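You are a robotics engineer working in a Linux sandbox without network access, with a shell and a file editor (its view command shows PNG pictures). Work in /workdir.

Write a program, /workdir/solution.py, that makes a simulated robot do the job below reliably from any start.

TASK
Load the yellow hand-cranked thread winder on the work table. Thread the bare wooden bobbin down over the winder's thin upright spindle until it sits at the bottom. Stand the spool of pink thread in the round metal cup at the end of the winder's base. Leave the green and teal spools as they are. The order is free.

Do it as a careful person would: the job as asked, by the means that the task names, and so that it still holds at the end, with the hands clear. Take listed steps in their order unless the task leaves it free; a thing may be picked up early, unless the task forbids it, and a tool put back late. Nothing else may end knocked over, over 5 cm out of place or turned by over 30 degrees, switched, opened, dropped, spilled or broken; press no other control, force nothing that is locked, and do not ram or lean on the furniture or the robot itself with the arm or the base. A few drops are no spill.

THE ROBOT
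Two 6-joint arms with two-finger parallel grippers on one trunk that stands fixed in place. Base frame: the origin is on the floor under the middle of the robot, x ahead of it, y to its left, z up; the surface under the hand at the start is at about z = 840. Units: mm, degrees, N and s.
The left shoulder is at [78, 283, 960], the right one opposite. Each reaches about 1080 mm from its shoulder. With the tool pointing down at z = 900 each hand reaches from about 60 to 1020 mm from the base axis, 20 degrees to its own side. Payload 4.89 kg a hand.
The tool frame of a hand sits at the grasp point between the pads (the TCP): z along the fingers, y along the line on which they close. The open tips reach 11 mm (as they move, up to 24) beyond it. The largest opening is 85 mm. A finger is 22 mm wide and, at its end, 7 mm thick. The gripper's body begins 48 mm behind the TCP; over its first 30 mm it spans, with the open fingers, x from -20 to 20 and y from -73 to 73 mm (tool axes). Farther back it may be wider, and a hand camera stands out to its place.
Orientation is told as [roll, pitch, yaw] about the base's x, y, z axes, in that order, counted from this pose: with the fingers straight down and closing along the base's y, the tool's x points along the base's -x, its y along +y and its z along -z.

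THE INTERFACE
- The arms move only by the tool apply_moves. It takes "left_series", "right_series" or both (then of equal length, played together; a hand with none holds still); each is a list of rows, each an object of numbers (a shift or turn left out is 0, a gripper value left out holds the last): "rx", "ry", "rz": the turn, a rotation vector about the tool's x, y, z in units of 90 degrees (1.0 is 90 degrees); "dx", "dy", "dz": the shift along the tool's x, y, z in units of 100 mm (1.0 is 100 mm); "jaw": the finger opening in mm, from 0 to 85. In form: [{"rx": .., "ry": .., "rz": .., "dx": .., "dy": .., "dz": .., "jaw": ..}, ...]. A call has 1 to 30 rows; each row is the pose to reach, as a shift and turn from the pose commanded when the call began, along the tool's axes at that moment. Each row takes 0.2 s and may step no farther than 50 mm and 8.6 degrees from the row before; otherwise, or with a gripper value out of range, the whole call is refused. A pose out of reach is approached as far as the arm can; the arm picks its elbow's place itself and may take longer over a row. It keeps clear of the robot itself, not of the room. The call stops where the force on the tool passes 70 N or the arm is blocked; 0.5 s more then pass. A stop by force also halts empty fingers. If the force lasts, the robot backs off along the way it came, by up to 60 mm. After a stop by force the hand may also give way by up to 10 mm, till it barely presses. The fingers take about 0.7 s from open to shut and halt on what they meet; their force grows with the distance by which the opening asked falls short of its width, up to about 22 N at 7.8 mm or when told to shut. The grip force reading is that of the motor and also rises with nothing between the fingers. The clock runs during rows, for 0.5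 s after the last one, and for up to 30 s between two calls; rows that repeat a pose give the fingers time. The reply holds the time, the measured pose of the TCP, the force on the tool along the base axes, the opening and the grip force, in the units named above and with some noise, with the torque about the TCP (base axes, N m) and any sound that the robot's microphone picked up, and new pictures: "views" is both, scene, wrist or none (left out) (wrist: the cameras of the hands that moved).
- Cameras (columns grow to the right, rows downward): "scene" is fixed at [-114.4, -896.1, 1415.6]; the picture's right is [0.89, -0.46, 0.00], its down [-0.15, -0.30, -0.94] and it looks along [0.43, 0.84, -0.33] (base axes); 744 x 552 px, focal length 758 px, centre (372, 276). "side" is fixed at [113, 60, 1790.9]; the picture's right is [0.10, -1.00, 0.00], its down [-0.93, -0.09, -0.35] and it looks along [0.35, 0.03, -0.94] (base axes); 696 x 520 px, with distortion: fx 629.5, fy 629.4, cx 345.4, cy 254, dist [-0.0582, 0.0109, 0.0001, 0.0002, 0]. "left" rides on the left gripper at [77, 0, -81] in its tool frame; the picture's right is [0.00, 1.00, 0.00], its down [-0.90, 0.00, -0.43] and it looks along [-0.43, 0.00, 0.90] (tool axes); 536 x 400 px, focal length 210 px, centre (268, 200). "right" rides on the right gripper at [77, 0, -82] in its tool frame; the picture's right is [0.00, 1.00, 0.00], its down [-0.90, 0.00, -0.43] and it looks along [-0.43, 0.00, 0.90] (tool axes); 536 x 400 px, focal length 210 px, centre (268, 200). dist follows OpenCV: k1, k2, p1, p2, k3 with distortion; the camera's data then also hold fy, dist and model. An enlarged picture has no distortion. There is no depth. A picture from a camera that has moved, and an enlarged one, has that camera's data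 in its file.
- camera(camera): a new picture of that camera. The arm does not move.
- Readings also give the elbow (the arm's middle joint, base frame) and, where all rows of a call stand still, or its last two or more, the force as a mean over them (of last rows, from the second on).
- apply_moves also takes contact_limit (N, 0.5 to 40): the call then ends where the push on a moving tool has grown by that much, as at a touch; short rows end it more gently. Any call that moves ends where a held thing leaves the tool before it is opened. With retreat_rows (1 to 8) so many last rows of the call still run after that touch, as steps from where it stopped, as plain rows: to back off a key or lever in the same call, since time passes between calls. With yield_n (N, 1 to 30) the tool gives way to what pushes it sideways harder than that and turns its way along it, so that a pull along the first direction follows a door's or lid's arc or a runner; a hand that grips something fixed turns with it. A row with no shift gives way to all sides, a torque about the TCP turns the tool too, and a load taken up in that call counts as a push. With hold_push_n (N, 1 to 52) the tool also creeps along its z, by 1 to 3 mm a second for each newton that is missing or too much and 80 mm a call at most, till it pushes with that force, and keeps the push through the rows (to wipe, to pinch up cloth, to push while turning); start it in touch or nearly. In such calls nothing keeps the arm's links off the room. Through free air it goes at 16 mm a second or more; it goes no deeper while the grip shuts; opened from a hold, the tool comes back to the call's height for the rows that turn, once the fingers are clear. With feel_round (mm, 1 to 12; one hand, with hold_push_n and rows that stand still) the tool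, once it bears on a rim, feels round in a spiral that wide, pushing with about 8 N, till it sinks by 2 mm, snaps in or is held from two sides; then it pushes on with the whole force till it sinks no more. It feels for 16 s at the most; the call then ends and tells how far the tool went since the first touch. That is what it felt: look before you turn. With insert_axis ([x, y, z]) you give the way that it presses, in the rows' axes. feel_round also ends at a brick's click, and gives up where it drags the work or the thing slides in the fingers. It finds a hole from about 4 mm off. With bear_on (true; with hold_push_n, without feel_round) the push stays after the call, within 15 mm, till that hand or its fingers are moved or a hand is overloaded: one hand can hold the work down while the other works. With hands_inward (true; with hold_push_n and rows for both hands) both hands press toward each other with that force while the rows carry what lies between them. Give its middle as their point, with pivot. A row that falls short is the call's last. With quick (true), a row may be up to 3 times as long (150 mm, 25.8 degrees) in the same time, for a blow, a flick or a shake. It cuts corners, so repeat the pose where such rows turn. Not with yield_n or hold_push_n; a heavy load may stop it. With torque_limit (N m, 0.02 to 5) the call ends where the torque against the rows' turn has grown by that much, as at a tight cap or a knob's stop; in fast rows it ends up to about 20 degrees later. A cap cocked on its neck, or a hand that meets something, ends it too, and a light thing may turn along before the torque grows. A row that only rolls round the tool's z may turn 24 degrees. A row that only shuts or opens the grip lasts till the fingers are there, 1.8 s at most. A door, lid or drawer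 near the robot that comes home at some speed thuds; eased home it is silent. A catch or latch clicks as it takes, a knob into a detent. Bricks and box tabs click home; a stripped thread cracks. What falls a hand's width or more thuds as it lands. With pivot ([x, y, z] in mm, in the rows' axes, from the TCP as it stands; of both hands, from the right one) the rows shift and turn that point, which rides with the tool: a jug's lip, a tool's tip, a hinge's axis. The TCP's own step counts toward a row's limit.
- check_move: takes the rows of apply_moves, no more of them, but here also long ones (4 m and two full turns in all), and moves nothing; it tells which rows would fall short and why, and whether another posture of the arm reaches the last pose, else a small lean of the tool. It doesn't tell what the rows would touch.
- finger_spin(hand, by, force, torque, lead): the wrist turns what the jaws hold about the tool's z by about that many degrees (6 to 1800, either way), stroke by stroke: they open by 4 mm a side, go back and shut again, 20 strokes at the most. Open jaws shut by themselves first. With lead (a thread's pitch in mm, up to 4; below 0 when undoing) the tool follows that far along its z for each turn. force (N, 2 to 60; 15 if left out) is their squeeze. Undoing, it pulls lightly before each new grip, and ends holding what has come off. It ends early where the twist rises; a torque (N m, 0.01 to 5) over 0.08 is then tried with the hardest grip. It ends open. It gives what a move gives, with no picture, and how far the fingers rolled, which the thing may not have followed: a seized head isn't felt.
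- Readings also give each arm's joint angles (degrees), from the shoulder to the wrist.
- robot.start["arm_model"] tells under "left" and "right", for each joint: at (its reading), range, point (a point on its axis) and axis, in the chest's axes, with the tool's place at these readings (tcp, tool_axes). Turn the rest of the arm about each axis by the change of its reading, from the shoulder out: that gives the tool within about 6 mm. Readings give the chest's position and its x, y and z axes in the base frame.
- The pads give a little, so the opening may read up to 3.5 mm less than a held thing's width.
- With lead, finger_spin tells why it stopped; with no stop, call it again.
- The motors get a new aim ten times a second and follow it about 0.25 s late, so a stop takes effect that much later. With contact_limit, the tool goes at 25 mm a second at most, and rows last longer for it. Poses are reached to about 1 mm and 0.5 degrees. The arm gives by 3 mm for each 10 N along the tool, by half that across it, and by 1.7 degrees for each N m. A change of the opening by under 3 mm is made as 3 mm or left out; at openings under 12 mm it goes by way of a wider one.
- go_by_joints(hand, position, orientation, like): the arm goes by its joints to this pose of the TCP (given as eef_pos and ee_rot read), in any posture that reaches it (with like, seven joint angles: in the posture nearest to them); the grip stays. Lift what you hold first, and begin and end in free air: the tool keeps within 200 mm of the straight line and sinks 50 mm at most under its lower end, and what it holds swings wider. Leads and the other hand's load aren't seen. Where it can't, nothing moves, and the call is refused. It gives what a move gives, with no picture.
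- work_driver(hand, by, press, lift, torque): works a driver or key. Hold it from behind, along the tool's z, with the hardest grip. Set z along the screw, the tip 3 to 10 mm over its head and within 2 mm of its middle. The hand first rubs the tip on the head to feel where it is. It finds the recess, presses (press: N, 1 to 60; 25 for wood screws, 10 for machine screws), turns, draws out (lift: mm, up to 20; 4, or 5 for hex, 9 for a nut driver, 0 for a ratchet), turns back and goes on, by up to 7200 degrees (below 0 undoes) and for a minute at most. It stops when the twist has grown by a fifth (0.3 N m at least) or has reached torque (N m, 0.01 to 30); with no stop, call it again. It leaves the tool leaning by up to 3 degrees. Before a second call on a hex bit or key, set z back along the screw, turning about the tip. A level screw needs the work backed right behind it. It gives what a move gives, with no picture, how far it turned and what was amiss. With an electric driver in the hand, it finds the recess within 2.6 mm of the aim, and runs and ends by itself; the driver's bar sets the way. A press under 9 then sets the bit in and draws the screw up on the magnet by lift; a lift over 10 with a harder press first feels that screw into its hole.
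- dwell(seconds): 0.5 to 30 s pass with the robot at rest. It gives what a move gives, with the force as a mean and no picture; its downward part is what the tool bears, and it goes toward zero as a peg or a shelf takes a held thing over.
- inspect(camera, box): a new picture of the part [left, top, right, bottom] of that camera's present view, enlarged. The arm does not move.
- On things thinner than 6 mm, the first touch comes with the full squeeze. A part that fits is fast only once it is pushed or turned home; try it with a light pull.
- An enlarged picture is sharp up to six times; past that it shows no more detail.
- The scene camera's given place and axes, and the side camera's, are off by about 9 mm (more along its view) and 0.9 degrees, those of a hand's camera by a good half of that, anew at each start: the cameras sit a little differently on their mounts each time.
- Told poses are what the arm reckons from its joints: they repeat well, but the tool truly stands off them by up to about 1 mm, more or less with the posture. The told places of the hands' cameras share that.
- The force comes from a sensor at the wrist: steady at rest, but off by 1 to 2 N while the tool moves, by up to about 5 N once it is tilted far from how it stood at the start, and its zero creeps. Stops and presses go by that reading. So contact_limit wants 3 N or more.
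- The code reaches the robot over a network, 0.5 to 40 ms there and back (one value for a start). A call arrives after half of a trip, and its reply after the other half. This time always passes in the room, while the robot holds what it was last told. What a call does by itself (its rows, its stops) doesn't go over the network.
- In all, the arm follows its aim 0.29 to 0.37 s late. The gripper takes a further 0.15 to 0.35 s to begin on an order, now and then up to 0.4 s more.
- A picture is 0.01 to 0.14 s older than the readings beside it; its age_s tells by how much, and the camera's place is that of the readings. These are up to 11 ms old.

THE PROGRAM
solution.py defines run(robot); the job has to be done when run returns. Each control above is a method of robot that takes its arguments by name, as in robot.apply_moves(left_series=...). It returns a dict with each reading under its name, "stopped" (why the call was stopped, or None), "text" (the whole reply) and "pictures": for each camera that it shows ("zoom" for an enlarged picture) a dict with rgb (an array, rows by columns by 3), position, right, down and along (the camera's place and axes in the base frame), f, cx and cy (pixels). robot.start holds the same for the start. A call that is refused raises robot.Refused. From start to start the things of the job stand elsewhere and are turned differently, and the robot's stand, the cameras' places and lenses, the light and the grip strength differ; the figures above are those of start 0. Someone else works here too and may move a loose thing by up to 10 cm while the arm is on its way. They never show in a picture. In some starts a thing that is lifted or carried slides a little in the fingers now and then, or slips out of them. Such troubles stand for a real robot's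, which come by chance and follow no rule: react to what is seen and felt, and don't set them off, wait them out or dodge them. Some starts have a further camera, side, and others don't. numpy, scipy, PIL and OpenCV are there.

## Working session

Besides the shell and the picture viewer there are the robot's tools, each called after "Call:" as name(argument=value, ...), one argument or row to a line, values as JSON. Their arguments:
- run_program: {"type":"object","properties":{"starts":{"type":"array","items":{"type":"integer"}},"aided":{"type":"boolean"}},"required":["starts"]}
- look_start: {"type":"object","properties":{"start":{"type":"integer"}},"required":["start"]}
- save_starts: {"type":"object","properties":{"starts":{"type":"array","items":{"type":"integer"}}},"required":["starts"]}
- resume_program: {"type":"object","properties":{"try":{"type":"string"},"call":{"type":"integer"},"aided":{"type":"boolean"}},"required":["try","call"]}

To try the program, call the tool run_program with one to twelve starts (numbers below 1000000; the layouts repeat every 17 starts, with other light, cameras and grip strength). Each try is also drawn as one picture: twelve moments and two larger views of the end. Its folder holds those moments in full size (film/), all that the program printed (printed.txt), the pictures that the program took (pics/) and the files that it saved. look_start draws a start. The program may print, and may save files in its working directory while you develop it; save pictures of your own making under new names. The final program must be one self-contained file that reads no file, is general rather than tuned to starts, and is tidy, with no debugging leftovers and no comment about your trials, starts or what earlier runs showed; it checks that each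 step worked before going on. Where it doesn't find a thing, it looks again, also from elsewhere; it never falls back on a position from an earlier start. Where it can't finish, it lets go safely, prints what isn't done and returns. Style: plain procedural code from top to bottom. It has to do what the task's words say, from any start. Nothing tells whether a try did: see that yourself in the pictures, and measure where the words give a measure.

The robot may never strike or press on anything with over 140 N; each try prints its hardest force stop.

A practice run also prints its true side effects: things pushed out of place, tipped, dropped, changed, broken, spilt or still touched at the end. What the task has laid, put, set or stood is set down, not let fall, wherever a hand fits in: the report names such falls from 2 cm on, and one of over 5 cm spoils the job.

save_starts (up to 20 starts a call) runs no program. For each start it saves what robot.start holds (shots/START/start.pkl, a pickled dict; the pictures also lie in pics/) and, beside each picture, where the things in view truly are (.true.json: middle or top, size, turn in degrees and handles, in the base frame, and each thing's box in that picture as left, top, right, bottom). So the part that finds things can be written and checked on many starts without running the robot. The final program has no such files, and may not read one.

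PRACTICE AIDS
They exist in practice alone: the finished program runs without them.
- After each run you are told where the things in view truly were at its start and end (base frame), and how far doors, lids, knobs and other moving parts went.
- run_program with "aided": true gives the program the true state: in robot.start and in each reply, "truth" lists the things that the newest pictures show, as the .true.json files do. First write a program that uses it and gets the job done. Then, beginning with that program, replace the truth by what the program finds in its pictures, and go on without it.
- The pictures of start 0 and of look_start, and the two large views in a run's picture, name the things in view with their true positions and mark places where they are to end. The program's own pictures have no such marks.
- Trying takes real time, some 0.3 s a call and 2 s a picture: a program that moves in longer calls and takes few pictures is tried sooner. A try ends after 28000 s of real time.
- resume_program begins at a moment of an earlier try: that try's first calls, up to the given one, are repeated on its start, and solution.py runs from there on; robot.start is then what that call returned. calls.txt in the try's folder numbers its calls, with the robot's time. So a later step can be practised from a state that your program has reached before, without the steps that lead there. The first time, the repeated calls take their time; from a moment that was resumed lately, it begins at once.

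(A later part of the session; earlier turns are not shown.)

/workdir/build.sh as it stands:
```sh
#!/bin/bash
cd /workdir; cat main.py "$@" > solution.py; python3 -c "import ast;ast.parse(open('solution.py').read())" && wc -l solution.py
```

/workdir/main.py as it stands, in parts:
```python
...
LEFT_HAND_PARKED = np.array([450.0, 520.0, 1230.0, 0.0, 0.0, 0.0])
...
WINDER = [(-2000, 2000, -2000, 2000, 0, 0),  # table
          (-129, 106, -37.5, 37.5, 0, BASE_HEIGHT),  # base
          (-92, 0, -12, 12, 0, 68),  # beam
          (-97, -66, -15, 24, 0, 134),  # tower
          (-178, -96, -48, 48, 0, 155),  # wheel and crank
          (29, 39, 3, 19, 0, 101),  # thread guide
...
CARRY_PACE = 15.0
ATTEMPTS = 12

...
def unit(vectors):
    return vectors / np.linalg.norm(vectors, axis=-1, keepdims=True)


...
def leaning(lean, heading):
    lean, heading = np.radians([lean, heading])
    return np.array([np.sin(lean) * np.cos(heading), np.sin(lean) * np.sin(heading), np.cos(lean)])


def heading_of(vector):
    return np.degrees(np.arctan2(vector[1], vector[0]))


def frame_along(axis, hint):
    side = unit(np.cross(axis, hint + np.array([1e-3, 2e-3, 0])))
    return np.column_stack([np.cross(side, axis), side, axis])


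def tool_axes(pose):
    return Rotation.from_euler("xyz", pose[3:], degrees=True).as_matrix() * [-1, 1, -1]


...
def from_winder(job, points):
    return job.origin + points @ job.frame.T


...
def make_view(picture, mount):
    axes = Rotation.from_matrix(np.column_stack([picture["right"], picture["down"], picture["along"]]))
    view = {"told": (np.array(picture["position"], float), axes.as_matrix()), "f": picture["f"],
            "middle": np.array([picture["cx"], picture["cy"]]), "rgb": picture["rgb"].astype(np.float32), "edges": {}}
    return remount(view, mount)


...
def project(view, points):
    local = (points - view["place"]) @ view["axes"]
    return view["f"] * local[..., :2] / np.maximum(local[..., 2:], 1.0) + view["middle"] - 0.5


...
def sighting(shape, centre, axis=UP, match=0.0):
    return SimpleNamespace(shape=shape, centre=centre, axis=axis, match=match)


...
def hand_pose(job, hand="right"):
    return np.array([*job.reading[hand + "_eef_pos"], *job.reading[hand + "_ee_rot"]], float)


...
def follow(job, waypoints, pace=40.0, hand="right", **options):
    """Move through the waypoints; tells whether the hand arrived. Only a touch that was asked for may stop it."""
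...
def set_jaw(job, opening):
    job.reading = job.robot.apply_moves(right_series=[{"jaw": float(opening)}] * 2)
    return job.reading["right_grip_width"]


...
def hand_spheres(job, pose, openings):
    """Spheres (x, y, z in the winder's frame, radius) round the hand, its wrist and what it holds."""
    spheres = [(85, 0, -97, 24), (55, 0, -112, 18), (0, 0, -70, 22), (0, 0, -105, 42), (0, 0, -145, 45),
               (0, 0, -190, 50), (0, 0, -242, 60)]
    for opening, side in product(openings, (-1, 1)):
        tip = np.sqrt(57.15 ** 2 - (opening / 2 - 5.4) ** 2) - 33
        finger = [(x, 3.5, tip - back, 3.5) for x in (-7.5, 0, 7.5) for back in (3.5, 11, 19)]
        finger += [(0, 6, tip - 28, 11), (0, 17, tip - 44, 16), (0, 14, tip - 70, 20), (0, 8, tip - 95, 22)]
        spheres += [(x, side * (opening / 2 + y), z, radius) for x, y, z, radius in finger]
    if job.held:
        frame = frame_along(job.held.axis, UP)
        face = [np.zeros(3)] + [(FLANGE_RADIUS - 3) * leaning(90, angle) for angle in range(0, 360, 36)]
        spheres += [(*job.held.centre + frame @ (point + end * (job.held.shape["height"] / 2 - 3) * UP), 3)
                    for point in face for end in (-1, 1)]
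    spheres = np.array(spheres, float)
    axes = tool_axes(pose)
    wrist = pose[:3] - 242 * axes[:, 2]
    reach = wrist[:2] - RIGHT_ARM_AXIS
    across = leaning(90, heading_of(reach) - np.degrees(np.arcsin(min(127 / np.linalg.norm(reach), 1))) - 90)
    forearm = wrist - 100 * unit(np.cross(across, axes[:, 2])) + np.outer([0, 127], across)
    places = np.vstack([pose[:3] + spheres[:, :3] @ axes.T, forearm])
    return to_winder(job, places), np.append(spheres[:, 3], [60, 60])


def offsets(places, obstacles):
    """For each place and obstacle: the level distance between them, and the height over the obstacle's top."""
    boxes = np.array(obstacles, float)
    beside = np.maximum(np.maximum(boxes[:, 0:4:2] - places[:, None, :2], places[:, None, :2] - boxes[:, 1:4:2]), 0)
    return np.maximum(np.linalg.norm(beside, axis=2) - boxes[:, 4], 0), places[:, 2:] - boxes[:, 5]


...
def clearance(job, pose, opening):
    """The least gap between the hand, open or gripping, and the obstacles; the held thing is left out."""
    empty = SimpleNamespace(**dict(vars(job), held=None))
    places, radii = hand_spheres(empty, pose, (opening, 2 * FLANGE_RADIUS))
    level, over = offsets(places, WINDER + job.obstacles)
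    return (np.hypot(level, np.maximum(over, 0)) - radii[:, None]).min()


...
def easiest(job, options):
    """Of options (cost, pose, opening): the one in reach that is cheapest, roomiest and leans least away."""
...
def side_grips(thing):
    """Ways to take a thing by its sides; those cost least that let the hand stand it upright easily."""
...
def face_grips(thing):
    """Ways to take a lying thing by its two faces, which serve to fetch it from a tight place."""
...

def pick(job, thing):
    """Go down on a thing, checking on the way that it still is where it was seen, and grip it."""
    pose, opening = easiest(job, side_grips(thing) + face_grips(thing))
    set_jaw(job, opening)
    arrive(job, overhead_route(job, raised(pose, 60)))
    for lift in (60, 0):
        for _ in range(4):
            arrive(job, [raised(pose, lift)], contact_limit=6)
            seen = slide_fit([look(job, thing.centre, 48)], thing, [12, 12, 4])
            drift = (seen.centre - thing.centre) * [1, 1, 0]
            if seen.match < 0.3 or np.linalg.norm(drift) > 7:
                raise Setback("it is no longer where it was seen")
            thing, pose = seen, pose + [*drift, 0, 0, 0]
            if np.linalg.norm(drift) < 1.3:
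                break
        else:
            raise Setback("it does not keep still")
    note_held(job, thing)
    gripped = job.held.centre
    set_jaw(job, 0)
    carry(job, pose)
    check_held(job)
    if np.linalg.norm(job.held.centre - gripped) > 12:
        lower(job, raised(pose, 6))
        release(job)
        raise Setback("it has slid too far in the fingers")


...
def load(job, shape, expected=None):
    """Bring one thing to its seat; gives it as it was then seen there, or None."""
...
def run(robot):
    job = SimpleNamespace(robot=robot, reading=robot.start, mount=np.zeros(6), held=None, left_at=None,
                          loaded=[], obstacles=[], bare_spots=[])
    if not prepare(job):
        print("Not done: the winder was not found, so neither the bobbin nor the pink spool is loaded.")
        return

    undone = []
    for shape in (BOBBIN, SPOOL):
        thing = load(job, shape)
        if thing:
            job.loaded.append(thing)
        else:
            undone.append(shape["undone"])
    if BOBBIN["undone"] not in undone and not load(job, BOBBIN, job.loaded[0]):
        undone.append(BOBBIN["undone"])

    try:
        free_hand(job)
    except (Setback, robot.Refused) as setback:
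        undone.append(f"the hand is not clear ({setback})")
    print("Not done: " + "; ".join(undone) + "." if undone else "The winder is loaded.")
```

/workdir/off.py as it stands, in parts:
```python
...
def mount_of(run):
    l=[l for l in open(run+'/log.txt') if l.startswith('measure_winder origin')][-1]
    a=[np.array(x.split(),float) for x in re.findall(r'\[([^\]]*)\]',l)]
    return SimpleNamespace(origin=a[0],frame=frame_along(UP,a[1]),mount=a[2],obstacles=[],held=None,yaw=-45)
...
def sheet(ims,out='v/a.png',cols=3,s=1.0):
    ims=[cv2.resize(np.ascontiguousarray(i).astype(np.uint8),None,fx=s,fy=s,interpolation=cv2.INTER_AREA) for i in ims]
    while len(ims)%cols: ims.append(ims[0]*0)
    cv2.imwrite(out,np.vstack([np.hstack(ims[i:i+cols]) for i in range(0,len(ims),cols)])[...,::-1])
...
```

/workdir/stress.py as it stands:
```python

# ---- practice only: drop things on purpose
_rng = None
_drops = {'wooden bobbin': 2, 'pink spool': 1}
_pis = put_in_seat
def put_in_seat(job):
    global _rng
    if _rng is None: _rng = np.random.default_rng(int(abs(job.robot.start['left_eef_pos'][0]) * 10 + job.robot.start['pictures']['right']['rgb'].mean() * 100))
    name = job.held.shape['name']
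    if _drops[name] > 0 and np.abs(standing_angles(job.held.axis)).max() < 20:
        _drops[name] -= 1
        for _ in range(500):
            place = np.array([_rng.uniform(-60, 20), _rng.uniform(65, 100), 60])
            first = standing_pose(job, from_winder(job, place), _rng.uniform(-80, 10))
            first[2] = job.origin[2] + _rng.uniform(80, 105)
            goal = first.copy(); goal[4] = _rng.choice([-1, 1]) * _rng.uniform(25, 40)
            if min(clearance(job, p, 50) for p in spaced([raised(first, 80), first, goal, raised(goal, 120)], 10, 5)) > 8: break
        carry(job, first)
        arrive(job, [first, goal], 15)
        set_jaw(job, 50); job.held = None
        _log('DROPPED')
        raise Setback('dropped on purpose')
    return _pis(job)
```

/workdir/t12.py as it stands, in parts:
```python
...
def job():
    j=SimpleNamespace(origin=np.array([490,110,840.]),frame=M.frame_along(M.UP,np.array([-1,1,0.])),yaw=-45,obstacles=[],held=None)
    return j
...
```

```bash
cd /workdir && cat > probe.py <<'E'

def run(robot):
    print(robot.start['right_eef_pos'], robot.start['right_ee_rot'], robot.start['text'][:600])
    r = robot.camera(camera="scene")
    p = r['pictures']['scene']
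    pt = np.array([500, 70, 920.])
    l = pt - np.array(p['position']); c = np.array([l @ p['right'], l @ p['down']]) / (l @ p['along']) * p['f'] + [p['cx'], p['cy']]
    robot.inspect(camera="scene", box=[int(c[0] - 120), int(c[1] - 90), int(c[0] + 120), int(c[1] + 90)])
    robot.camera(camera="right")
E
./build.sh probe.py; python3 - <<'E'
from off import *
import main as M
J=mount_of('runs/015_start63')
pose=np.array([473.7,58.8,868.9,0,-30,-50])
pl,r=hand_spheres(J,pose,(44,32))
level,over=offsets(pl,WINDER)
g=np.hypot(level,np.maximum(over,0))-r[:,None]
for k in range(len(WINDER)):
    i=g[:,k].argmin(); print(WINDER[k],i,pl[i],r[i],round(g[i,k],1))
E
```

```text
886 solution.py
(-2000, 2000, -2000, 2000, 0, 0) 39 [-55.54  93.03   8.17] 3.5 4.7
(-129, 106, -37.5, 37.5, 0, 12.0) 26 [-58.32  48.11   9.44] 3.5 7.1
(-92, 0, -12, 12, 0, 68) 31 [-32.46  35.56  70.78] 20.0 3.7
(-97, -66, -15, 24, 0, 134) 30 [-45.66  33.58  48.26] 16.0 6.5
(-178, -96, -48, 48, 0, 155) 20 [-71.27  49.12  16.94] 3.5 21.3
(29, 39, 3, 19, 0, 101) 3 [ -1.4   69.24 119.87] 42.0 19.7
(0, 0, 0, 0, 21, 76) 32 [-19.53  40.56  92.43] 22.0 7.1
(0, 0, 0, 0, 4, 94) 32 [-19.53  40.56  92.43] 22.0 19.0
(73, 73, 0, 0, 23, 30) 0 [68.   63.81 70.44] 24.0 33.6
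```

Call:
resume_program(
  try="015_start63",
  call=174,
  aided=true,
)

```text
start 63: the program ran to its end; ended at 297 s after 3 calls; force stops 0; side effects: none; picture: runs/016_start63/film.png
truly, at the start (base frame, mm): wooden bobbin middle [323.0, 155.0, 860.0], turned 48.0 degrees; winder spindle top [488.0, 148.0, 916.0], turned -45.0 degrees; thread spool middle [436.0, -36.0, 865.0], turned 158.0 degrees; winder spool cup top [436.0, 200.0, 855.0], turned -45.0 degrees; winder crank middle [582.0, 77.0, 950.0], turned to -0.0 degrees (shut 0.0, open 360.0); thread spool middle [578.0, -165.0, 865.0], turned 135.0 degrees; winder spindle middle [488.0, 148.0, 914.0], turned to -0.0 degrees (shut 0.0, open 360.0); thread spool middle [617.0, -204.0, 865.0], turned 135.0 degrees; presser foot middle [847.0, -92.0, 1060.0], slid to 0.0 (shut 0.0, open 25.0); spare button middle [700.0, 247.0, 842.0], turned 155.0 degrees; needle bar middle [832.0, -107.0, 955.0], slid to 0.0 (shut 0.0, open 22.0); spare button middle [757.0, 233.0, 842.0], turned 135.0 degrees
truly, at the end (base frame, mm): wooden bobbin middle [478.0, 52.0, 855.0], turned 41.0 degrees; winder spindle top [488.0, 148.0, 916.0], turned -45.0 degrees; thread spool middle [436.0, -36.0, 865.0], turned 158.0 degrees; winder spool cup top [436.0, 200.0, 855.0], turned -45.0 degrees; winder spindle middle [488.0, 148.0, 914.0], turned to 0.7 degrees (shut 0.0, open 360.0); winder crank middle [582.0, 77.0, 950.0], turned to 0.2 degrees (shut 0.0, open 360.0); thread spool middle [578.0, -165.0, 865.0], turned 135.0 degrees; work table thread top drawer middle [551.0, -7.0, 631.0], slid to 0.0 (shut 0.0, open 350.0); spare button middle [700.0, 247.0, 842.0], turned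 155.0 degrees; thread spool middle [617.0, -204.0, 865.0], turned 135.0 degrees; spare button middle [757.0, 233.0, 842.0], turned 135.0 degrees; button jar middle [799.0, 148.0, 881.0], turned -55.0 degrees; button jar lid middle [799.0, 148.0, 919.0], turned -55.0 degrees; needle bar middle [832.0, -107.0, 955.0], slid to 0.0 (shut 0.0, open 22.0); presser foot middle [847.0, -92.0, 1060.0], slid to 0.0 (shut 0.0, open 25.0)
truly, parts that move: winder crank turns from 0 (shut) to 360 (open) degrees: -0 at the start, -0 to 0.2 on the way, 0.2 at the end; winder spindle turns from 0 (shut) to 360 (open) degrees: -0 at the start, -0 to 0.7 on the way, 0.7 at the end; presser foot slides from 0 (shut) to 25 (open) mm: 0 at the start, 0 to 0 on the way, 0 at the end; needle bar slides from 0 (shut) to 22 (open) mm: 0 at the start, 0 to 0 on the way, 0 at the end; work table thread top drawer slides from 0 (shut) to 350 (open) mm: 0 at the start, 0 to 0 on the way, 0 at the end
[473.7, 58.6, 871.3] [0.4, -29.7, -50.0] clock: 296.4
left_eef_pos: [449.9, 520.1, 1230.4]
left_ee_rot: [0.0, 0.0, 0.0]
left_force: [-0.6, -0.6, 0.2]
left_torque: [0.08, -0.09, 0.01]
left_grip_width: 85.1
left_gripper_force: 0.1
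left_joint angles: [-33.9, -13.6, 0.0, 88.9, 75.4, 90.0, -33.9]
left_elbow: [-19.0, 358.9, 1372.9]
right_eef_pos: [473.7, 58.6, 871.3]
right_ee_rot: [0.4, -29.7, -50.0]
right_force: [0.0, -1.2, 2.1]
right_torque: [0.24, 0.1, 0.07]
right_grip_width: 44.5
right_gripper_force: 0.1
right_joint angles: [47.8, 32.7, 0.0, 93.1, 121.8, 119.5, 98.8]
right_elbow: [209.1, -245.0, 1318.0]
right joints allow a turn about
```

```bash
cd /workdir && ls runs/016_start63/pics runs/016_start63/film
```

```text
runs/016_start63/film:
00_0s.png
01_20s.png
02_41s.png
03_58s.png
04_80s.png
05_98s.png
06_136s.png
07_164s.png
08_196s.png
09_231s.png
10_279s.png
11_297s.png

runs/016_start63/pics:
207_scene.json
207_scene.png
208_zoom.json
208_zoom.png
209_right.json
209_right.png
```

View /workdir/runs/016_start63/film.png

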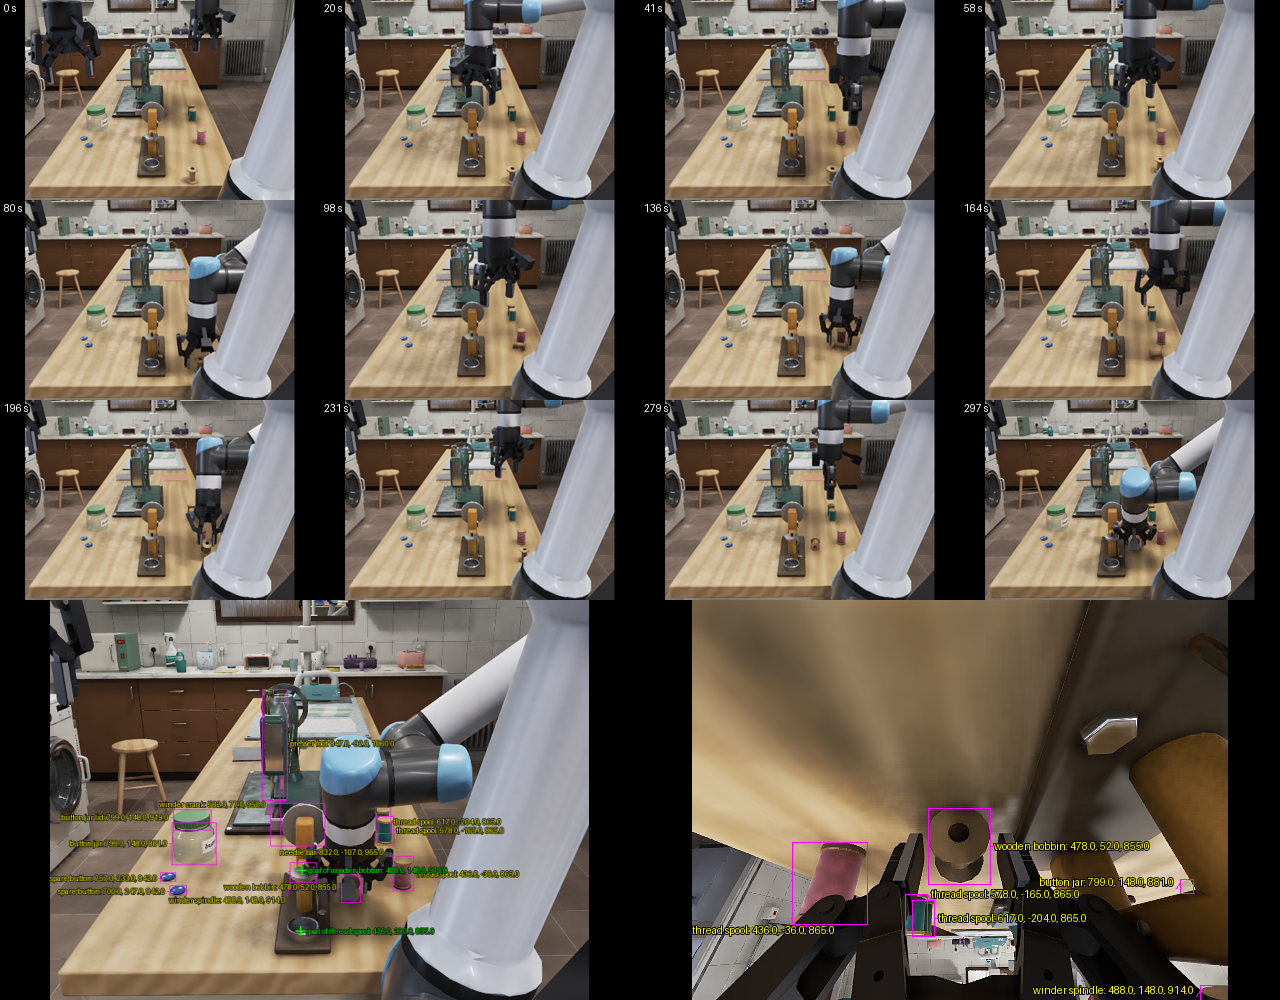

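View /workdir/runs/016_start63/pics/208_zoom.png

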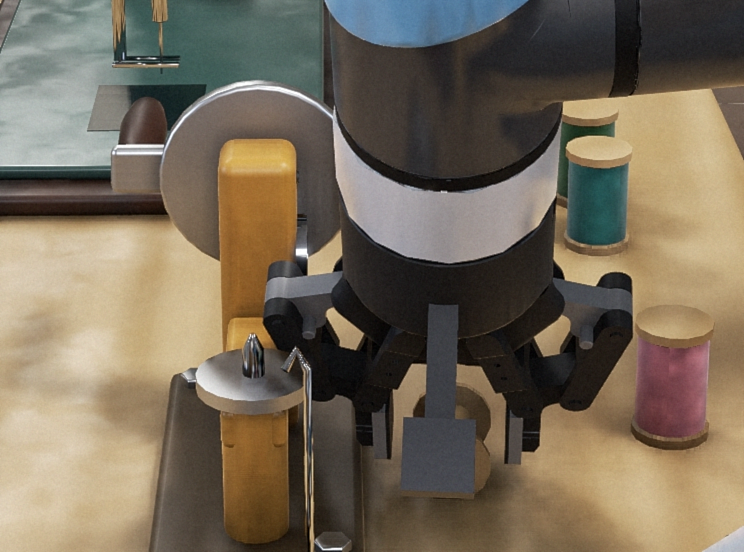

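```bash
cd /workdir && cp main.py main_v4.py && python3 - <<'E'
s=open('main.py').read()
old=s[s.index("        tip = np.sqrt(57.15"):s.index("    if job.held:\n        frame = frame_along(job.held.axis")]
new='''        pad = opening / 2
        tip = np.sqrt(57.15 ** 2 - (pad - 5.4) ** 2) - 33
        finger = [(x, pad + 3.5, tip - back, 3.5) for x in (-7.5, 0, 7.5) for back in (3.5, 11, 19)]
        linkage = [(0, pad + 6, tip - 28, 11), (0, pad + 17, tip - 44, 16), (0, pad + 8, tip - 70, 20),
                   (0, pad / 2 + 36, tip - 70, 16), (0, 34, tip - 95, 22), (0, 54, tip - 96, 16)]
        spheres += [(x, side * y, z, radius) for x, y, z, radius in finger + linkage]
'''
s=s.replace(old,new)
old='''    pose, opening = easiest(job, side_grips(thing) + face_grips(thing))
    set_jaw(job, opening)
'''
new='''    pose, opening = choose_grip(job, thing)
    set_jaw(job, opening)
'''
assert old in s
s=s.replace(old,new)
old='''def pick(job, thing):
'''
new='''def choose_grip(job, thing):
    """The easiest grip; one that was already tried at this very place counts as harder."""
    options = [(cost + 30 * sum(np.abs(pose - tried).max() < 10 for tried in job.grips), pose, opening)
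               for cost, pose, opening in side_grips(thing) + face_grips(thing)]
    pose, opening = easiest(job, options)
    job.grips.append(pose)
    return pose, opening


def pick(job, thing):
'''
s=s.replace(old,new)
s=s.replace("loaded=[], obstacles=[], bare_spots=[])","loaded=[], obstacles=[], bare_spots=[], grips=[])")
s=s.replace("ATTEMPTS = 12","ATTEMPTS = 25")
open('main.py','w').write(s)
E
python3 - <<'E'
from off import *
J=mount_of('runs/015_start63')
pose=np.array([473.7,58.6,871.3,0.4,-29.7,-50])
pl,r=hand_spheres(J,pose,(44,))
f='runs/016_start63/pics/208_zoom.png'; p=json.load(open(f[:-4]+'.json')); p['rgb']=cv2.imread(f)[...,::-1]
v=make_view(p,np.zeros(6)); im=np.ascontiguousarray(p['rgb'])
off=np.array([257,372])-project(v,J.origin+[0,0,76])
print(off)
for c,rr in zip(from_winder(J,pl),r):
    d=(c-v['place'])@v['axes'][:,2]; u=project(v,c)+off
    cv2.circle(im,(int(u[0]),int(u[1])),int(rr*v['f']/d),(0,255,0),1,cv2.LINE_AA)
sheet([im],cols=1)
level,over=offsets(pl,WINDER)
g=np.hypot(level,np.maximum(over,0))-r[:,None]
print(g.min(0))
E
cat t12.py
```

```text
[12.04 11.3 ]
[ 8.17  7.11 -1.78  6.52 21.26 21.55  4.84  7.42 36.36]
import numpy as np, sys, importlib
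from types import SimpleNamespace
import main as M, main_v2 as O
def job():
    j=SimpleNamespace(origin=np.array([490,110,840.]),frame=M.frame_along(M.UP,np.array([-1,1,0.])),yaw=-45,obstacles=[],held=None)
    return j
def best(mod,j,opts):
    r=[]
    for c,p,o in opts:
        g=mod.clearance(j,p,o)
        if g>2.5: r.append((c-min(g,14)+25*max(-M.tool_axes(p)[0,2],0)+abs(p[5]+45)/45,c,p,o,g))
    return min(r,key=lambda x:x[0]) if r else None
j=job()
for shape in (M.BOBBIN,M.SPOOL):
  for gap in (0,8,20):
    print(shape['name'],'gap',gap)
    for u in (-110,-70,-30,0,35,75):
        row=''
        for h in range(0,180,15):
            ax=M.leaning(90,h)
            v=37.5+gap+shape['height']/2*abs(ax[1])+15.7*abs(ax[0])
            t=M.sighting(shape,M.from_winder(j,np.array([u,v,16.])),j.frame@ax)
            a=best(O,j,O.grip_options(t)); b=best(M,j,M.side_grips(t)+M.face_grips(t))
            k=lambda x: '-' if x is None else 'S' if x[1]<58 else 'F' if x[3]==shape['height']+14 else 'r'
            row+=k(a)+k(b)+' '
        print('  u',u,row)
```

View /workdir/v/a.png

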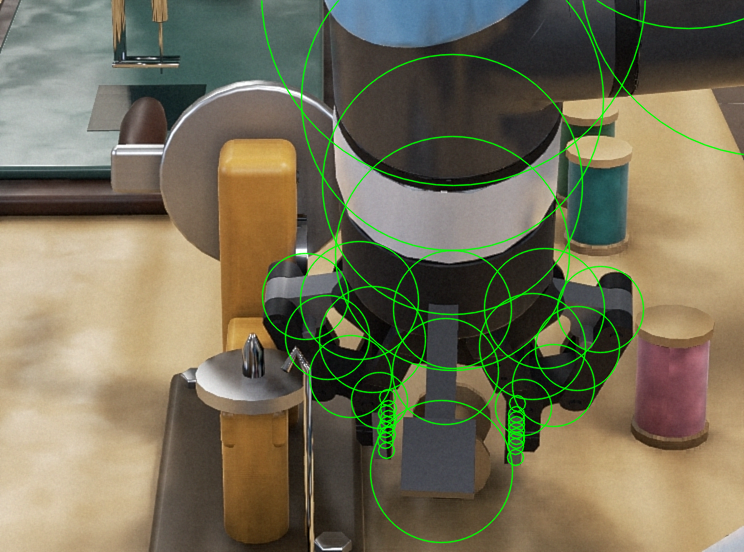

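```bash
cd /workdir && cat > probe.py <<'E'

def run(robot):
    job = SimpleNamespace(robot=robot, reading=robot.start)
    p = robot.start['pictures']['scene']
    eye = np.array(p['position'])
    pt = np.array([450, 100, 1200.])
    follow(job, [LEFT_HAND_PARKED + [150, 100, 0, 0, 0, 0]], hand="left")
    d = unit(pt - eye)
    for yaw, jaw in ((heading_of(d), 44), (heading_of(d) + 90, 44)):
        pitch = np.degrees(np.arcsin(-d[2]))
        follow(job, [np.array([*pt, 0, pitch, yaw]) if yaw == heading_of(d) else np.array([*pt, pitch, 0, yaw])])
        set_jaw(job, jaw)
        print(hand_pose(job), d @ tool_axes(hand_pose(job)))
        l = pt + [0, 0, 45] - eye; c = np.array([l @ p['right'], l @ p['down']]) / (l @ p['along']) * p['f'] + [p['cx'], p['cy']]
        h = 100 * p['f'] / (l @ p['along'])
        robot.inspect(camera="scene", box=[int(c[0] - h * 1.35), int(c[1] - h), int(c[0] + h * 1.35), int(c[1] + h)])
E
./build.sh probe.py; cat runs/015_start63/../016_start63/pics/207_scene.json
```

```text
904 solution.py
{"position": [-69.0, 665.0, 1301.1], "right": [-0.7054, -0.7089, 0.0], "down": [-0.2389, 0.2377, -0.9415], "along": [0.6674, -0.6641, -0.337], "f": 758.3, "cx": 372.0, "cy": 276.0, "age_s": 0.039}
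```

Call:
run_program(
  starts=[63],
  aided=true,
)

```text
start 63: the program crashed; ended at 6 s after 4 calls; force stops 0; side effects: none; picture: runs/017_start63/film.png
truly, at the start (base frame, mm): wooden bobbin middle [323.0, 155.0, 860.0], turned 48.0 degrees; winder spindle top [488.0, 148.0, 916.0], turned -45.0 degrees; thread spool middle [436.0, -36.0, 865.0], turned 158.0 degrees; winder spool cup top [436.0, 200.0, 855.0], turned -45.0 degrees; winder crank middle [582.0, 77.0, 950.0], turned to -0.0 degrees (shut 0.0, open 360.0); thread spool middle [578.0, -165.0, 865.0], turned 135.0 degrees; winder spindle middle [488.0, 148.0, 914.0], turned to -0.0 degrees (shut 0.0, open 360.0); thread spool middle [617.0, -204.0, 865.0], turned 135.0 degrees; presser foot middle [847.0, -92.0, 1060.0], slid to 0.0 (shut 0.0, open 25.0); spare button middle [700.0, 247.0, 842.0], turned 155.0 degrees; needle bar middle [832.0, -107.0, 955.0], slid to 0.0 (shut 0.0, open 22.0); spare button middle [757.0, 233.0, 842.0], turned 135.0 degrees
truly, at the end (base frame, mm): wooden bobbin middle [323.0, 155.0, 860.0], turned 48.0 degrees; winder spindle top [488.0, 148.0, 916.0], turned -45.0 degrees; thread spool middle [436.0, -36.0, 865.0], turned 158.0 degrees; winder spool cup top [436.0, 200.0, 855.0], turned -45.0 degrees; winder crank middle [582.0, 77.0, 950.0], turned to -0.0 degrees (shut 0.0, open 360.0); winder spindle middle [488.0, 148.0, 914.0], turned to -0.0 degrees (shut 0.0, open 360.0); thread spool middle [578.0, -165.0, 865.0], turned 135.0 degrees; button jar lid middle [799.0, 148.0, 919.0], turned -55.0 degrees
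truly, parts that move: winder crank turns from 0 (shut) to 360 (open) degrees: -0 at the start, -0 to -0 on the way, -0 at the end; winder spindle turns from 0 (shut) to 360 (open) degrees: -0 at the start, -0 to -0 on the way, -0 at the end; presser foot slides from 0 (shut) to 25 (open) mm: 0 at the start, 0 to 0 on the way, 0 at the end; needle bar slides from 0 (shut) to 22 (open) mm: 0 at the start, 0 to 0 on the way, 0 at the end
[ 449.9   99.9 1200.4    0.     7.4  -47.2] [-0.99999034 -0.00397833  0.0018707 ]
Traceback (most recent call last):
  File "solution.py", line 904, in run
    robot.inspect(camera="scene", box=[int(c[0] - h * 1.35), int(c[1] - h), int(c[0] + h * 1.35), int(c[1] + h)])
    ~~~~~~~~~~~~~^^^^^^^^^^^^^^^^^^^^^^^^^^^^^^^^^^^^^^^^^^^^^^^^^^^^^^^^^^^^^^^^^^^^^^^^^^^^^^^^^^^^^^^^^^^^^^^^
Refused: -36 is not a number from 0 to 552
```

```bash
cd /workdir && sed -i 's/450, 100, 1200\./450, 100, 1100./' probe.py && ./build.sh probe.py
```

```text
904 solution.py
```

Call:
run_program(
  starts=[63],
  aided=true,
)

```text
start 63: the program ran to its end; ended at 12 s after 7 calls; force stops 0; side effects: none; picture: runs/018_start63/film.png
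truly, at the start (base frame, mm): wooden bobbin middle [323.0, 155.0, 860.0], turned 48.0 degrees; winder spindle top [488.0, 148.0, 916.0], turned -45.0 degrees; thread spool middle [436.0, -36.0, 865.0], turned 158.0 degrees; winder spool cup top [436.0, 200.0, 855.0], turned -45.0 degrees; winder crank middle [582.0, 77.0, 950.0], turned to -0.0 degrees (shut 0.0, open 360.0); thread spool middle [578.0, -165.0, 865.0], turned 135.0 degrees; winder spindle middle [488.0, 148.0, 914.0], turned to -0.0 degrees (shut 0.0, open 360.0); thread spool middle [617.0, -204.0, 865.0], turned 135.0 degrees; presser foot middle [847.0, -92.0, 1060.0], slid to 0.0 (shut 0.0, open 25.0); spare button middle [700.0, 247.0, 842.0], turned 155.0 degrees; needle bar middle [832.0, -107.0, 955.0], slid to 0.0 (shut 0.0, open 22.0); spare button middle [757.0, 233.0, 842.0], turned 135.0 degrees
truly, at the end (base frame, mm): wooden bobbin middle [323.0, 155.0, 860.0], turned 48.0 degrees; winder spindle top [488.0, 148.0, 916.0], turned -45.0 degrees; thread spool middle [436.0, -36.0, 865.0], turned 158.0 degrees; winder spool cup top [436.0, 200.0, 855.0], turned -45.0 degrees; winder spindle middle [488.0, 148.0, 914.0], turned to -0.0 degrees (shut 0.0, open 360.0); winder crank middle [582.0, 77.0, 950.0], turned to -0.0 degrees (shut 0.0, open 360.0); thread spool middle [578.0, -165.0, 865.0], turned 135.0 degrees; spare button middle [700.0, 247.0, 842.0], turned 155.0 degrees; button jar lid middle [799.0, 148.0, 919.0], turned -55.0 degrees; thread spool middle [617.0, -204.0, 865.0], turned 135.0 degrees; button jar middle [799.0, 148.0, 881.0], turned -55.0 degrees; spare button middle [757.0, 233.0, 842.0], turned 135.0 degrees; presser foot middle [847.0, -92.0, 1060.0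], slid to 0.0 (shut 0.0, open 25.0)
truly, parts that move: winder crank turns from 0 (shut) to 360 (open) degrees: -0 at the start, -0 to -0 on the way, -0 at the end; winder spindle turns from 0 (shut) to 360 (open) degrees: -0 at the start, -0 to -0 on the way, -0 at the end; presser foot slides from 0 (shut) to 25 (open) mm: 0 at the start, 0 to 0 on the way, 0 at the end; needle bar slides from 0 (shut) to 22 (open) mm: 0 at the start, 0 to 0 on the way, 0 at the end
[ 449.8   99.7 1100.1    0.    14.8  -47.6] [-0.99999397  0.00287156 -0.00195092]
[4.4960e+02 1.0000e+02 1.1002e+03 1.4700e+01 1.0000e-01 4.2700e+01] [ 1.75076129e-03 -9.99998447e-01 -2.02722602e-04]
```

```bash
cd /workdir && python3 - <<'E'
from off import *
J=mount_of('runs/015_start63')
ims=[]
for f,pose in zip(sorted(glob.glob('runs/018_start63/pics/*_zoom.png')),([449.8,99.7,1100.1,0,14.8,-47.6],[449.6,100,1100.2,14.7,.1,42.7])):
    pl,r=hand_spheres(J,np.array(pose),(44,))
    p=json.load(open(f[:-4]+'.json')); p['rgb']=cv2.imread(f)[...,::-1]
    v=make_view(p,np.zeros(6)); im=np.ascontiguousarray(p['rgb'])
    off=np.array([12.04,11.3])*v['f']/(758.3*744/240)
    for c,rr in zip(from_winder(J,pl),r):
        d=(c-v['place'])@v['axes'][:,2]; u=project(v,c)+off
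        cv2.circle(im,(int(u[0]),int(u[1])),int(rr*v['f']/d),(0,255,0),1,cv2.LINE_AA)
    print(v['f']/d)
    ims.append(im)
sheet(ims,cols=2)
E
```

```text
2.452542988257926
2.4544902855670334
```

View /workdir/v/a.png

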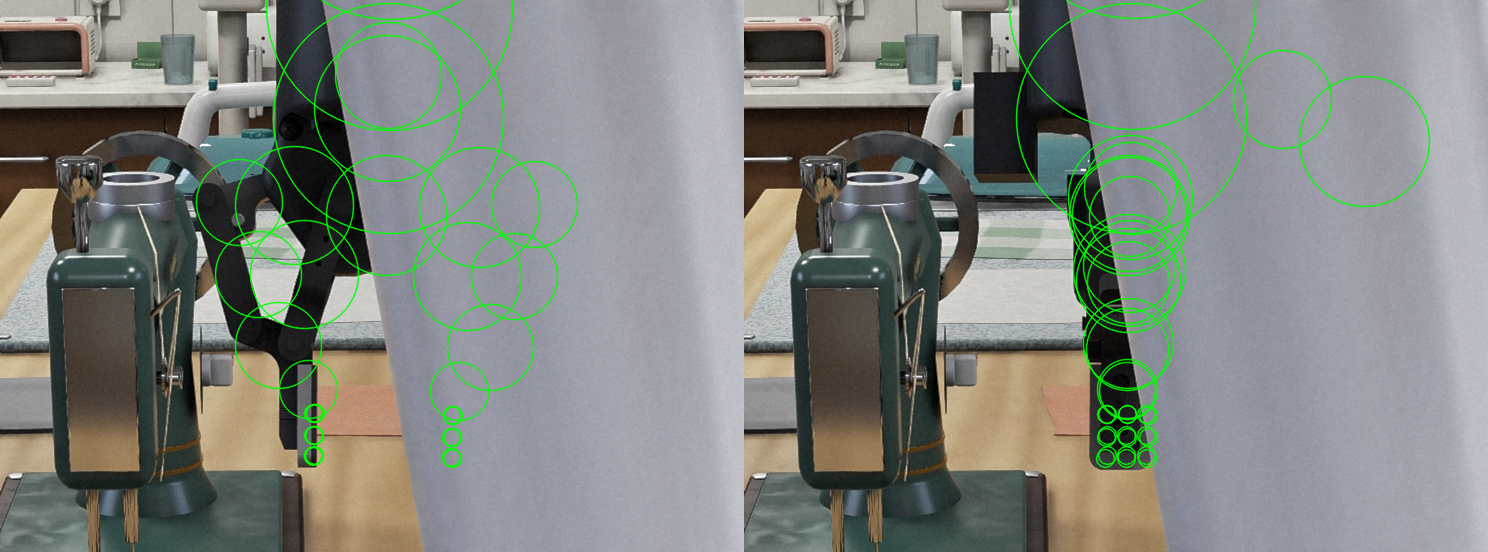

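```bash
cd /workdir && sed -i 's/450, 100, 1100\./560, 150, 1100./; s/pt + \[0, 0, 45\]/pt + [0, 0, 65]/; s/h = 100 \*/h = 110 */' probe.py && ./build.sh probe.py
```

```text
904 solution.py
```

Call:
run_program(
  starts=[63],
  aided=true,
)

```text
start 63: the program ran to its end; ended at 12 s after 7 calls; force stops 0; side effects: none; picture: runs/019_start63/film.png
truly, at the start (base frame, mm): wooden bobbin middle [323.0, 155.0, 860.0], turned 48.0 degrees; winder spindle top [488.0, 148.0, 916.0], turned -45.0 degrees; thread spool middle [436.0, -36.0, 865.0], turned 158.0 degrees; winder spool cup top [436.0, 200.0, 855.0], turned -45.0 degrees; winder crank middle [582.0, 77.0, 950.0], turned to -0.0 degrees (shut 0.0, open 360.0); thread spool middle [578.0, -165.0, 865.0], turned 135.0 degrees; winder spindle middle [488.0, 148.0, 914.0], turned to -0.0 degrees (shut 0.0, open 360.0); thread spool middle [617.0, -204.0, 865.0], turned 135.0 degrees; presser foot middle [847.0, -92.0, 1060.0], slid to 0.0 (shut 0.0, open 25.0); spare button middle [700.0, 247.0, 842.0], turned 155.0 degrees; needle bar middle [832.0, -107.0, 955.0], slid to 0.0 (shut 0.0, open 22.0); spare button middle [757.0, 233.0, 842.0], turned 135.0 degrees
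truly, at the end (base frame, mm): wooden bobbin middle [323.0, 155.0, 860.0], turned 48.0 degrees; winder spindle top [488.0, 148.0, 916.0], turned -45.0 degrees; thread spool middle [436.0, -36.0, 865.0], turned 158.0 degrees; winder spool cup top [436.0, 200.0, 855.0], turned -45.0 degrees; winder crank middle [582.0, 77.0, 950.0], turned to -0.0 degrees (shut 0.0, open 360.0); winder spindle middle [488.0, 148.0, 914.0], turned to -0.0 degrees (shut 0.0, open 360.0); button jar lid middle [799.0, 148.0, 919.0], turned -55.0 degrees; spare button middle [700.0, 247.0, 842.0], turned 155.0 degrees; button jar middle [799.0, 148.0, 881.0], turned -55.0 degrees; spare button middle [757.0, 233.0, 842.0], turned 135.0 degrees; presser foot middle [847.0, -92.0, 1060.0], slid to 0.0 (shut 0.0, open 25.0); thread spool middle [578.0, -165.0, 865.0], turned 135.0 degrees; needle bar middle [832.0, -107.0, 955.0], slid to 0.0 (shut 0.0, open 22.0); thread spool middle [617.0, -204.0, 865.0], turned 135.0 degrees
truly, parts that move: winder crank turns from 0 (shut) to 360 (open) degrees: -0 at the start, -0 to -0 on the way, -0 at the end; winder spindle turns from 0 (shut) to 360 (open) degrees: -0 at the start, -0 to -0 on the way, -0 at the end; presser foot slides from 0 (shut) to 25 (open) mm: 0 at the start, 0 to 0 on the way, 0 at the end; needle bar slides from 0 (shut) to 22 (open) mm: 0 at the start, 0 to 0 on the way, 0 at the end
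[ 559.7  150.1 1099.9    0.    13.9  -39.2] [-9.99998283e-01 -1.85085343e-03 -9.40258980e-05]
[ 5.6040e+02  1.4990e+02  1.1002e+03  1.3900e+01 -2.0000e-01  5.0200e+01] [-7.47631759e-03 -9.99972050e-01 -5.91422071e-05]
```

```bash
cd /workdir && python3 - <<'E'
s=open('main.py').read()
old="""        finger = [(x, pad + 3.5, tip - back, 3.5) for x in (-7.5, 0, 7.5) for back in (3.5, 11, 19)]
"""
new="""        finger = [(x, pad + 3.5, tip - back, 3.5) for x in (-7.5, 0, 7.5) for back in (3.5, 11, 19)]
        finger += [(x, pad + 10.5, tip - back, 3.5) for x in (-6, 0, 6) for back in (10, 18)]
"""
assert old in s
s=s.replace(old,new)
open('main.py','w').write(s)
E
cat > t16.py <<'E'
from off import *
J=mount_of('runs/015_start63')
ims=[]
for f,pose in zip(sorted(glob.glob('runs/019_start63/pics/*_zoom.png')),([559.7,150.1,1099.9,0,13.9,-39.2],[560.4,149.9,1100.2,13.9,-.2,50.2])):
    pl,r=hand_spheres(J,np.array(pose),(44,))
    p=json.load(open(f[:-4]+'.json')); p['rgb']=cv2.imread(f)[...,::-1]
    v=make_view(p,np.zeros(6)); im=np.ascontiguousarray(255*(p['rgb']/255)**0.6).astype(np.uint8)
    off=np.array([6,11.3])*v['f']/(758.3*744/240)
    for c,rr in zip(from_winder(J,pl),r):
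        d=(c-v['place'])@v['axes'][:,2]; u=project(v,c)+off
        cv2.circle(im,(int(u[0]),int(u[1])),int(rr*v['f']/d),(0,255,0),1,cv2.LINE_AA)
    print(v['f']/((pose[:3]-v['place'])@v['axes'][:,2]), project(v,np.array(pose[:3]))+off)
    ims.append(im)
sheet(ims,cols=2)
E
python3 t16.py
```

```text
2.4382195527608075 [384.05 445.18]
2.4367537095366165 [383.3  444.09]
```

View /workdir/v/a.png

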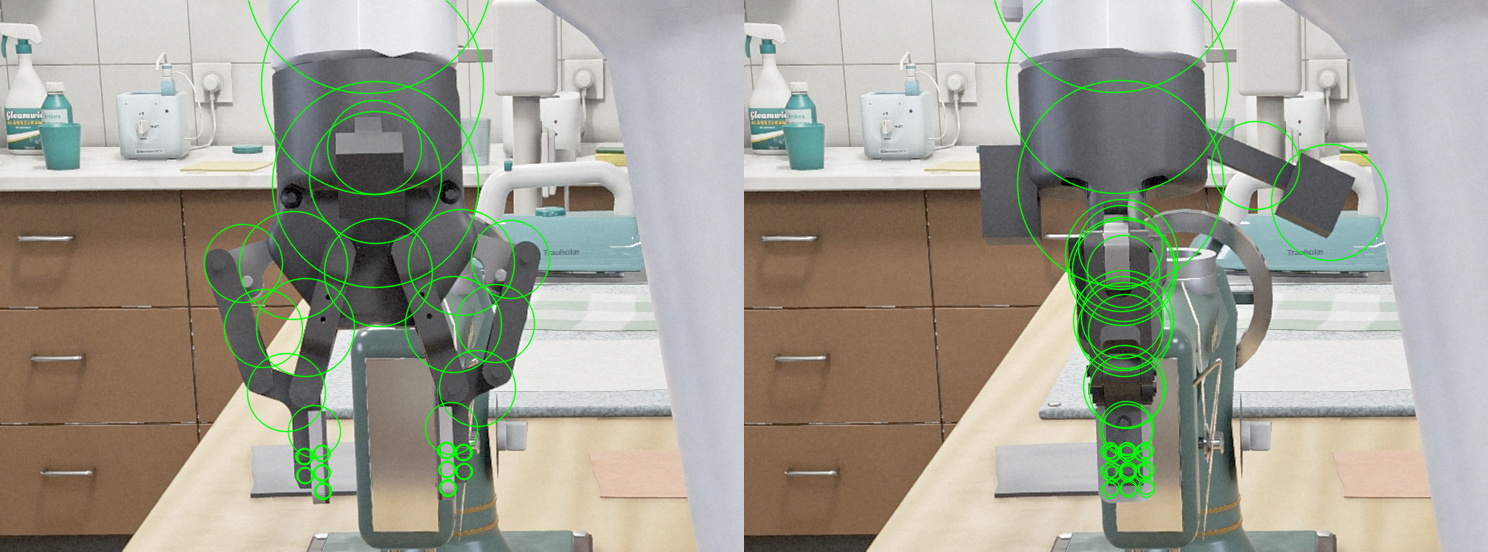

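```bash
cd /workdir && python3 - <<'E'
s=open('main.py').read()
old="""    spheres = [(85, 0, -97, 24), (55, 0, -112, 18), (0, 0, -70, 22), (0, 0, -105, 42), (0, 0, -145, 45),
               (0, 0, -190, 50), (0, 0, -242, 60)]
"""
new="""    spheres = [(85, 0, -97, 24), (55, 0, -112, 18), (-45, 0, -104, 26), (0, 0, -70, 22), (0, 0, -105, 42),
               (0, 0, -145, 45), (0, 0, -190, 50), (0, 0, -242, 60)]
"""
assert old in s
open('main.py','w').write(s.replace(old,new))
E
cat > t17.py <<'E'
import numpy as np, sys
from types import SimpleNamespace
import main as M, main_v4 as O
j=SimpleNamespace(origin=np.array([490,110,840.]),frame=M.frame_along(M.UP,np.array([-1,1,0.])),yaw=-45,obstacles=[],held=None)
def best(mod,opts):
    r=[]
    for c,p,o in opts:
        g=mod.clearance(j,p,o)
        if g>2.5: r.append((c-min(g,14)+25*max(-M.tool_axes(p)[0,2],0)+abs(p[5]+45)/45,c,p,o,g))
    return min(r,key=lambda x:x[0]) if r else None
def row(shape,things):
    s=''
    for t in things:
        opts=M.side_grips(t)+M.face_grips(t)
        k=lambda x: '-' if x is None else 'S' if x[1]<58 else 'F' if x[3]==shape['height']+14 else 'r'
        s+=k(best(O,opts))+k(best(M,opts))+' '
    return s
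for shape in (M.BOBBIN,M.SPOOL):
  for gap in (0,8,20):
    print(shape['name'],'gap',gap)
    for u in (-150,-110,-70,-30,0,35,75):
        ts=[]
        for h in range(0,180,15):
            ax=M.leaning(90,h)
            v=37.5+gap+shape['height']/2*abs(ax[1])+15.7*abs(ax[0])
            ts.append(M.sighting(shape,M.from_winder(j,np.array([u,v,16.])),j.frame@ax))
        ts.append(M.sighting(shape,M.from_winder(j,np.array([u,37.5+16+gap,shape['height']/2]))))
        print('  u %4d'%u,row(shape,ts))
E
python3 t17.py
```

```text
wooden bobbin gap 0
  u -150 -- -- -- -- SS SS SS SS SS -- -- -- -- 
  u -110 -- -- -- SS SS SS SS SS SS -- -- -- -- 
  u  -70 -- -- SS SS SS SS SS SS SS FF FF FF SS 
  u  -30 FF FF SS SS SS SS SS SS SS SS FF FF SS 
  u    0 FF FF SS SS SS SS SS SS SS SS SF FF SS 
  u   35 FF FF SS SS SS SS SS SS SS SS SS FF SS 
  u   75 FF FF SS SS SS SS SS SS SS SS SS FF SS 
wooden bobbin gap 8
  u -150 FF FF -- SS SS SS SS SS SS SS -- FF -- 
  u -110 FF FF SS SS SS SS SS SS SS SS FF FF -- 
  u  -70 FF SF SS SS SS SS SS SS SS SS FF FF SS 
  u  -30 FF SF SS SS SS SS SS SS SS SS FF FF SS 
  u    0 FF SF SS SS SS SS SS SS SS SS SF FF SS 
  u   35 FF SF SS SS SS SS SS SS SS SS SS SF SS 
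  u   75 FF SF SS SS SS SS SS SS SS SS SS SF SS 
wooden bobbin gap 20
  u -150 FF FF SS SS SS SS SS SS SS SS SS SF SS 
  u -110 FF SS SS SS SS SS SS SS SS SS SS FF SS 
  u  -70 rF SS SS SS SS SS SS SS SS SS SS FF SS 
  u  -30 rF SS SS SS SS SS SS SS SS SS SS rr SS 
  u    0 FF SS SS SS SS SS SS SS SS SS SS SF SS 
  u   35 SF SS SS SS SS SS SS SS SS SS SS SS SS 
  u   75 SF SS SS SS SS SS SS SS SS SS SS SS SS 
pink spool gap 0
  u -150 -- -- -- SS SS SS SS SS SS SS -- -- -- 
  u -110 -- -- SS SS SS SS SS SS SS SS -- FF -- 
  u  -70 FF -- SS SS SS SS SS SS SS SS FF FF SS 
  u  -30 FF FF SS SS SS SS SS SS SS SS FF FF SS 
  u    0 FF FF SS SS SS SS SS SS SS SS Sr FF SS 
  u   35 FF FF SS SS SS SS SS SS SS SS SS FF SS 
  u   75 FF FF SS SS SS SS SS SS SS SS SS FF SS 
pink spool gap 8
  u -150 FF FF FF SS SS SS SS SS SS SS SS FF -- 
  u -110 FF FF SS SS SS SS SS SS SS SS FF FF -- 
  u  -70 FF SF SS SS SS SS SS SS SS SS FF FF SS 
  u  -30 FF SS SS SS SS SS SS SS SS SS rF FF SS 
  u    0 FF SS SS SS SS SS SS SS SS SS SS FF SS 
  u   35 FF SS SS SS SS SS SS SS SS SS SS SF SS 
  u   75 FF SS SS SS SS SS SS SS SS SS SS SF SS 
pink spool gap 20
  u -150 FF FF SS SS SS SS SS SS SS SS SS SF SS 
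  u -110 FF SS SS SS SS SS SS SS SS SS SS FF SS 
  u  -70 rF SS SS SS SS SS SS SS SS SS SS FF SS 
  u  -30 rF SS SS SS SS SS SS SS SS SS SS rr SS 
  u    0 SF SS SS SS SS SS SS SS SS SS SS Sr SS 
  u   35 SF SS SS SS SS SS SS SS SS SS SS SS SS 
  u   75 Sr SS SS SS SS SS SS SS SS SS SS SS SS 
```

```bash
cd /workdir && cat > t18.py <<'E'
exec(open('t17.py').read().split("for shape in (M.BOBBIN")[0])
for shape in (M.BOBBIN,M.SPOOL):
    print(shape['name'])
    for u,v in ((-55,25),(-35,25),(-35,0),(0,28),(25,28),(32,-15),(45,30),(50,-28),(0,-28),(-40,-25)):
        ts=[M.sighting(shape,M.from_winder(j,np.array([u,v,28.])),j.frame@M.leaning(90,h)) for h in range(0,180,30)]
        ts.append(M.sighting(shape,M.from_winder(j,np.array([u,v,12+shape['height']/2]))))
        print('  %4d %4d'%(u,v),row(shape,ts))
E
python3 t18.py; ./build.sh hooks.py stress.py
```

```text
wooden bobbin
   -55   25 -- -- SS SS -- -- -- 
   -35   25 -- -- -- SS -- -- -- 
   -35    0 -- -- -- -- -- -- -- 
     0   28 FF -- -- SS SS -- -- 
    25   28 -- -- SS SS -- -- -- 
    32  -15 -- -- -- SS -- -- -- 
    45   30 FF -- -- SS SS -- SS 
    50  -28 -- -- SS SS -- -- SS 
     0  -28 FF -- SS SS SS -- SS 
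   -40  -25 -- -- -- SS -- -- -- 
pink spool
   -55   25 -- -- SS SS -- -- -- 
   -35   25 -- -- -- SS -- -- -- 
   -35    0 -- -- -- -- -- -- SS 
     0   28 FF -- SS SS SS -- -- 
    25   28 -- -- SS SS SS -- -- 
    32  -15 -- -- -- SS -- -- -- 
    45   30 FF -- -- SS SS -- SS 
    50  -28 -- -- SS SS SS -- SS 
     0  -28 FF -- SS SS SS SS SS 
   -40  -25 -- -- -- SS -- -- -- 
978 solution.py
```

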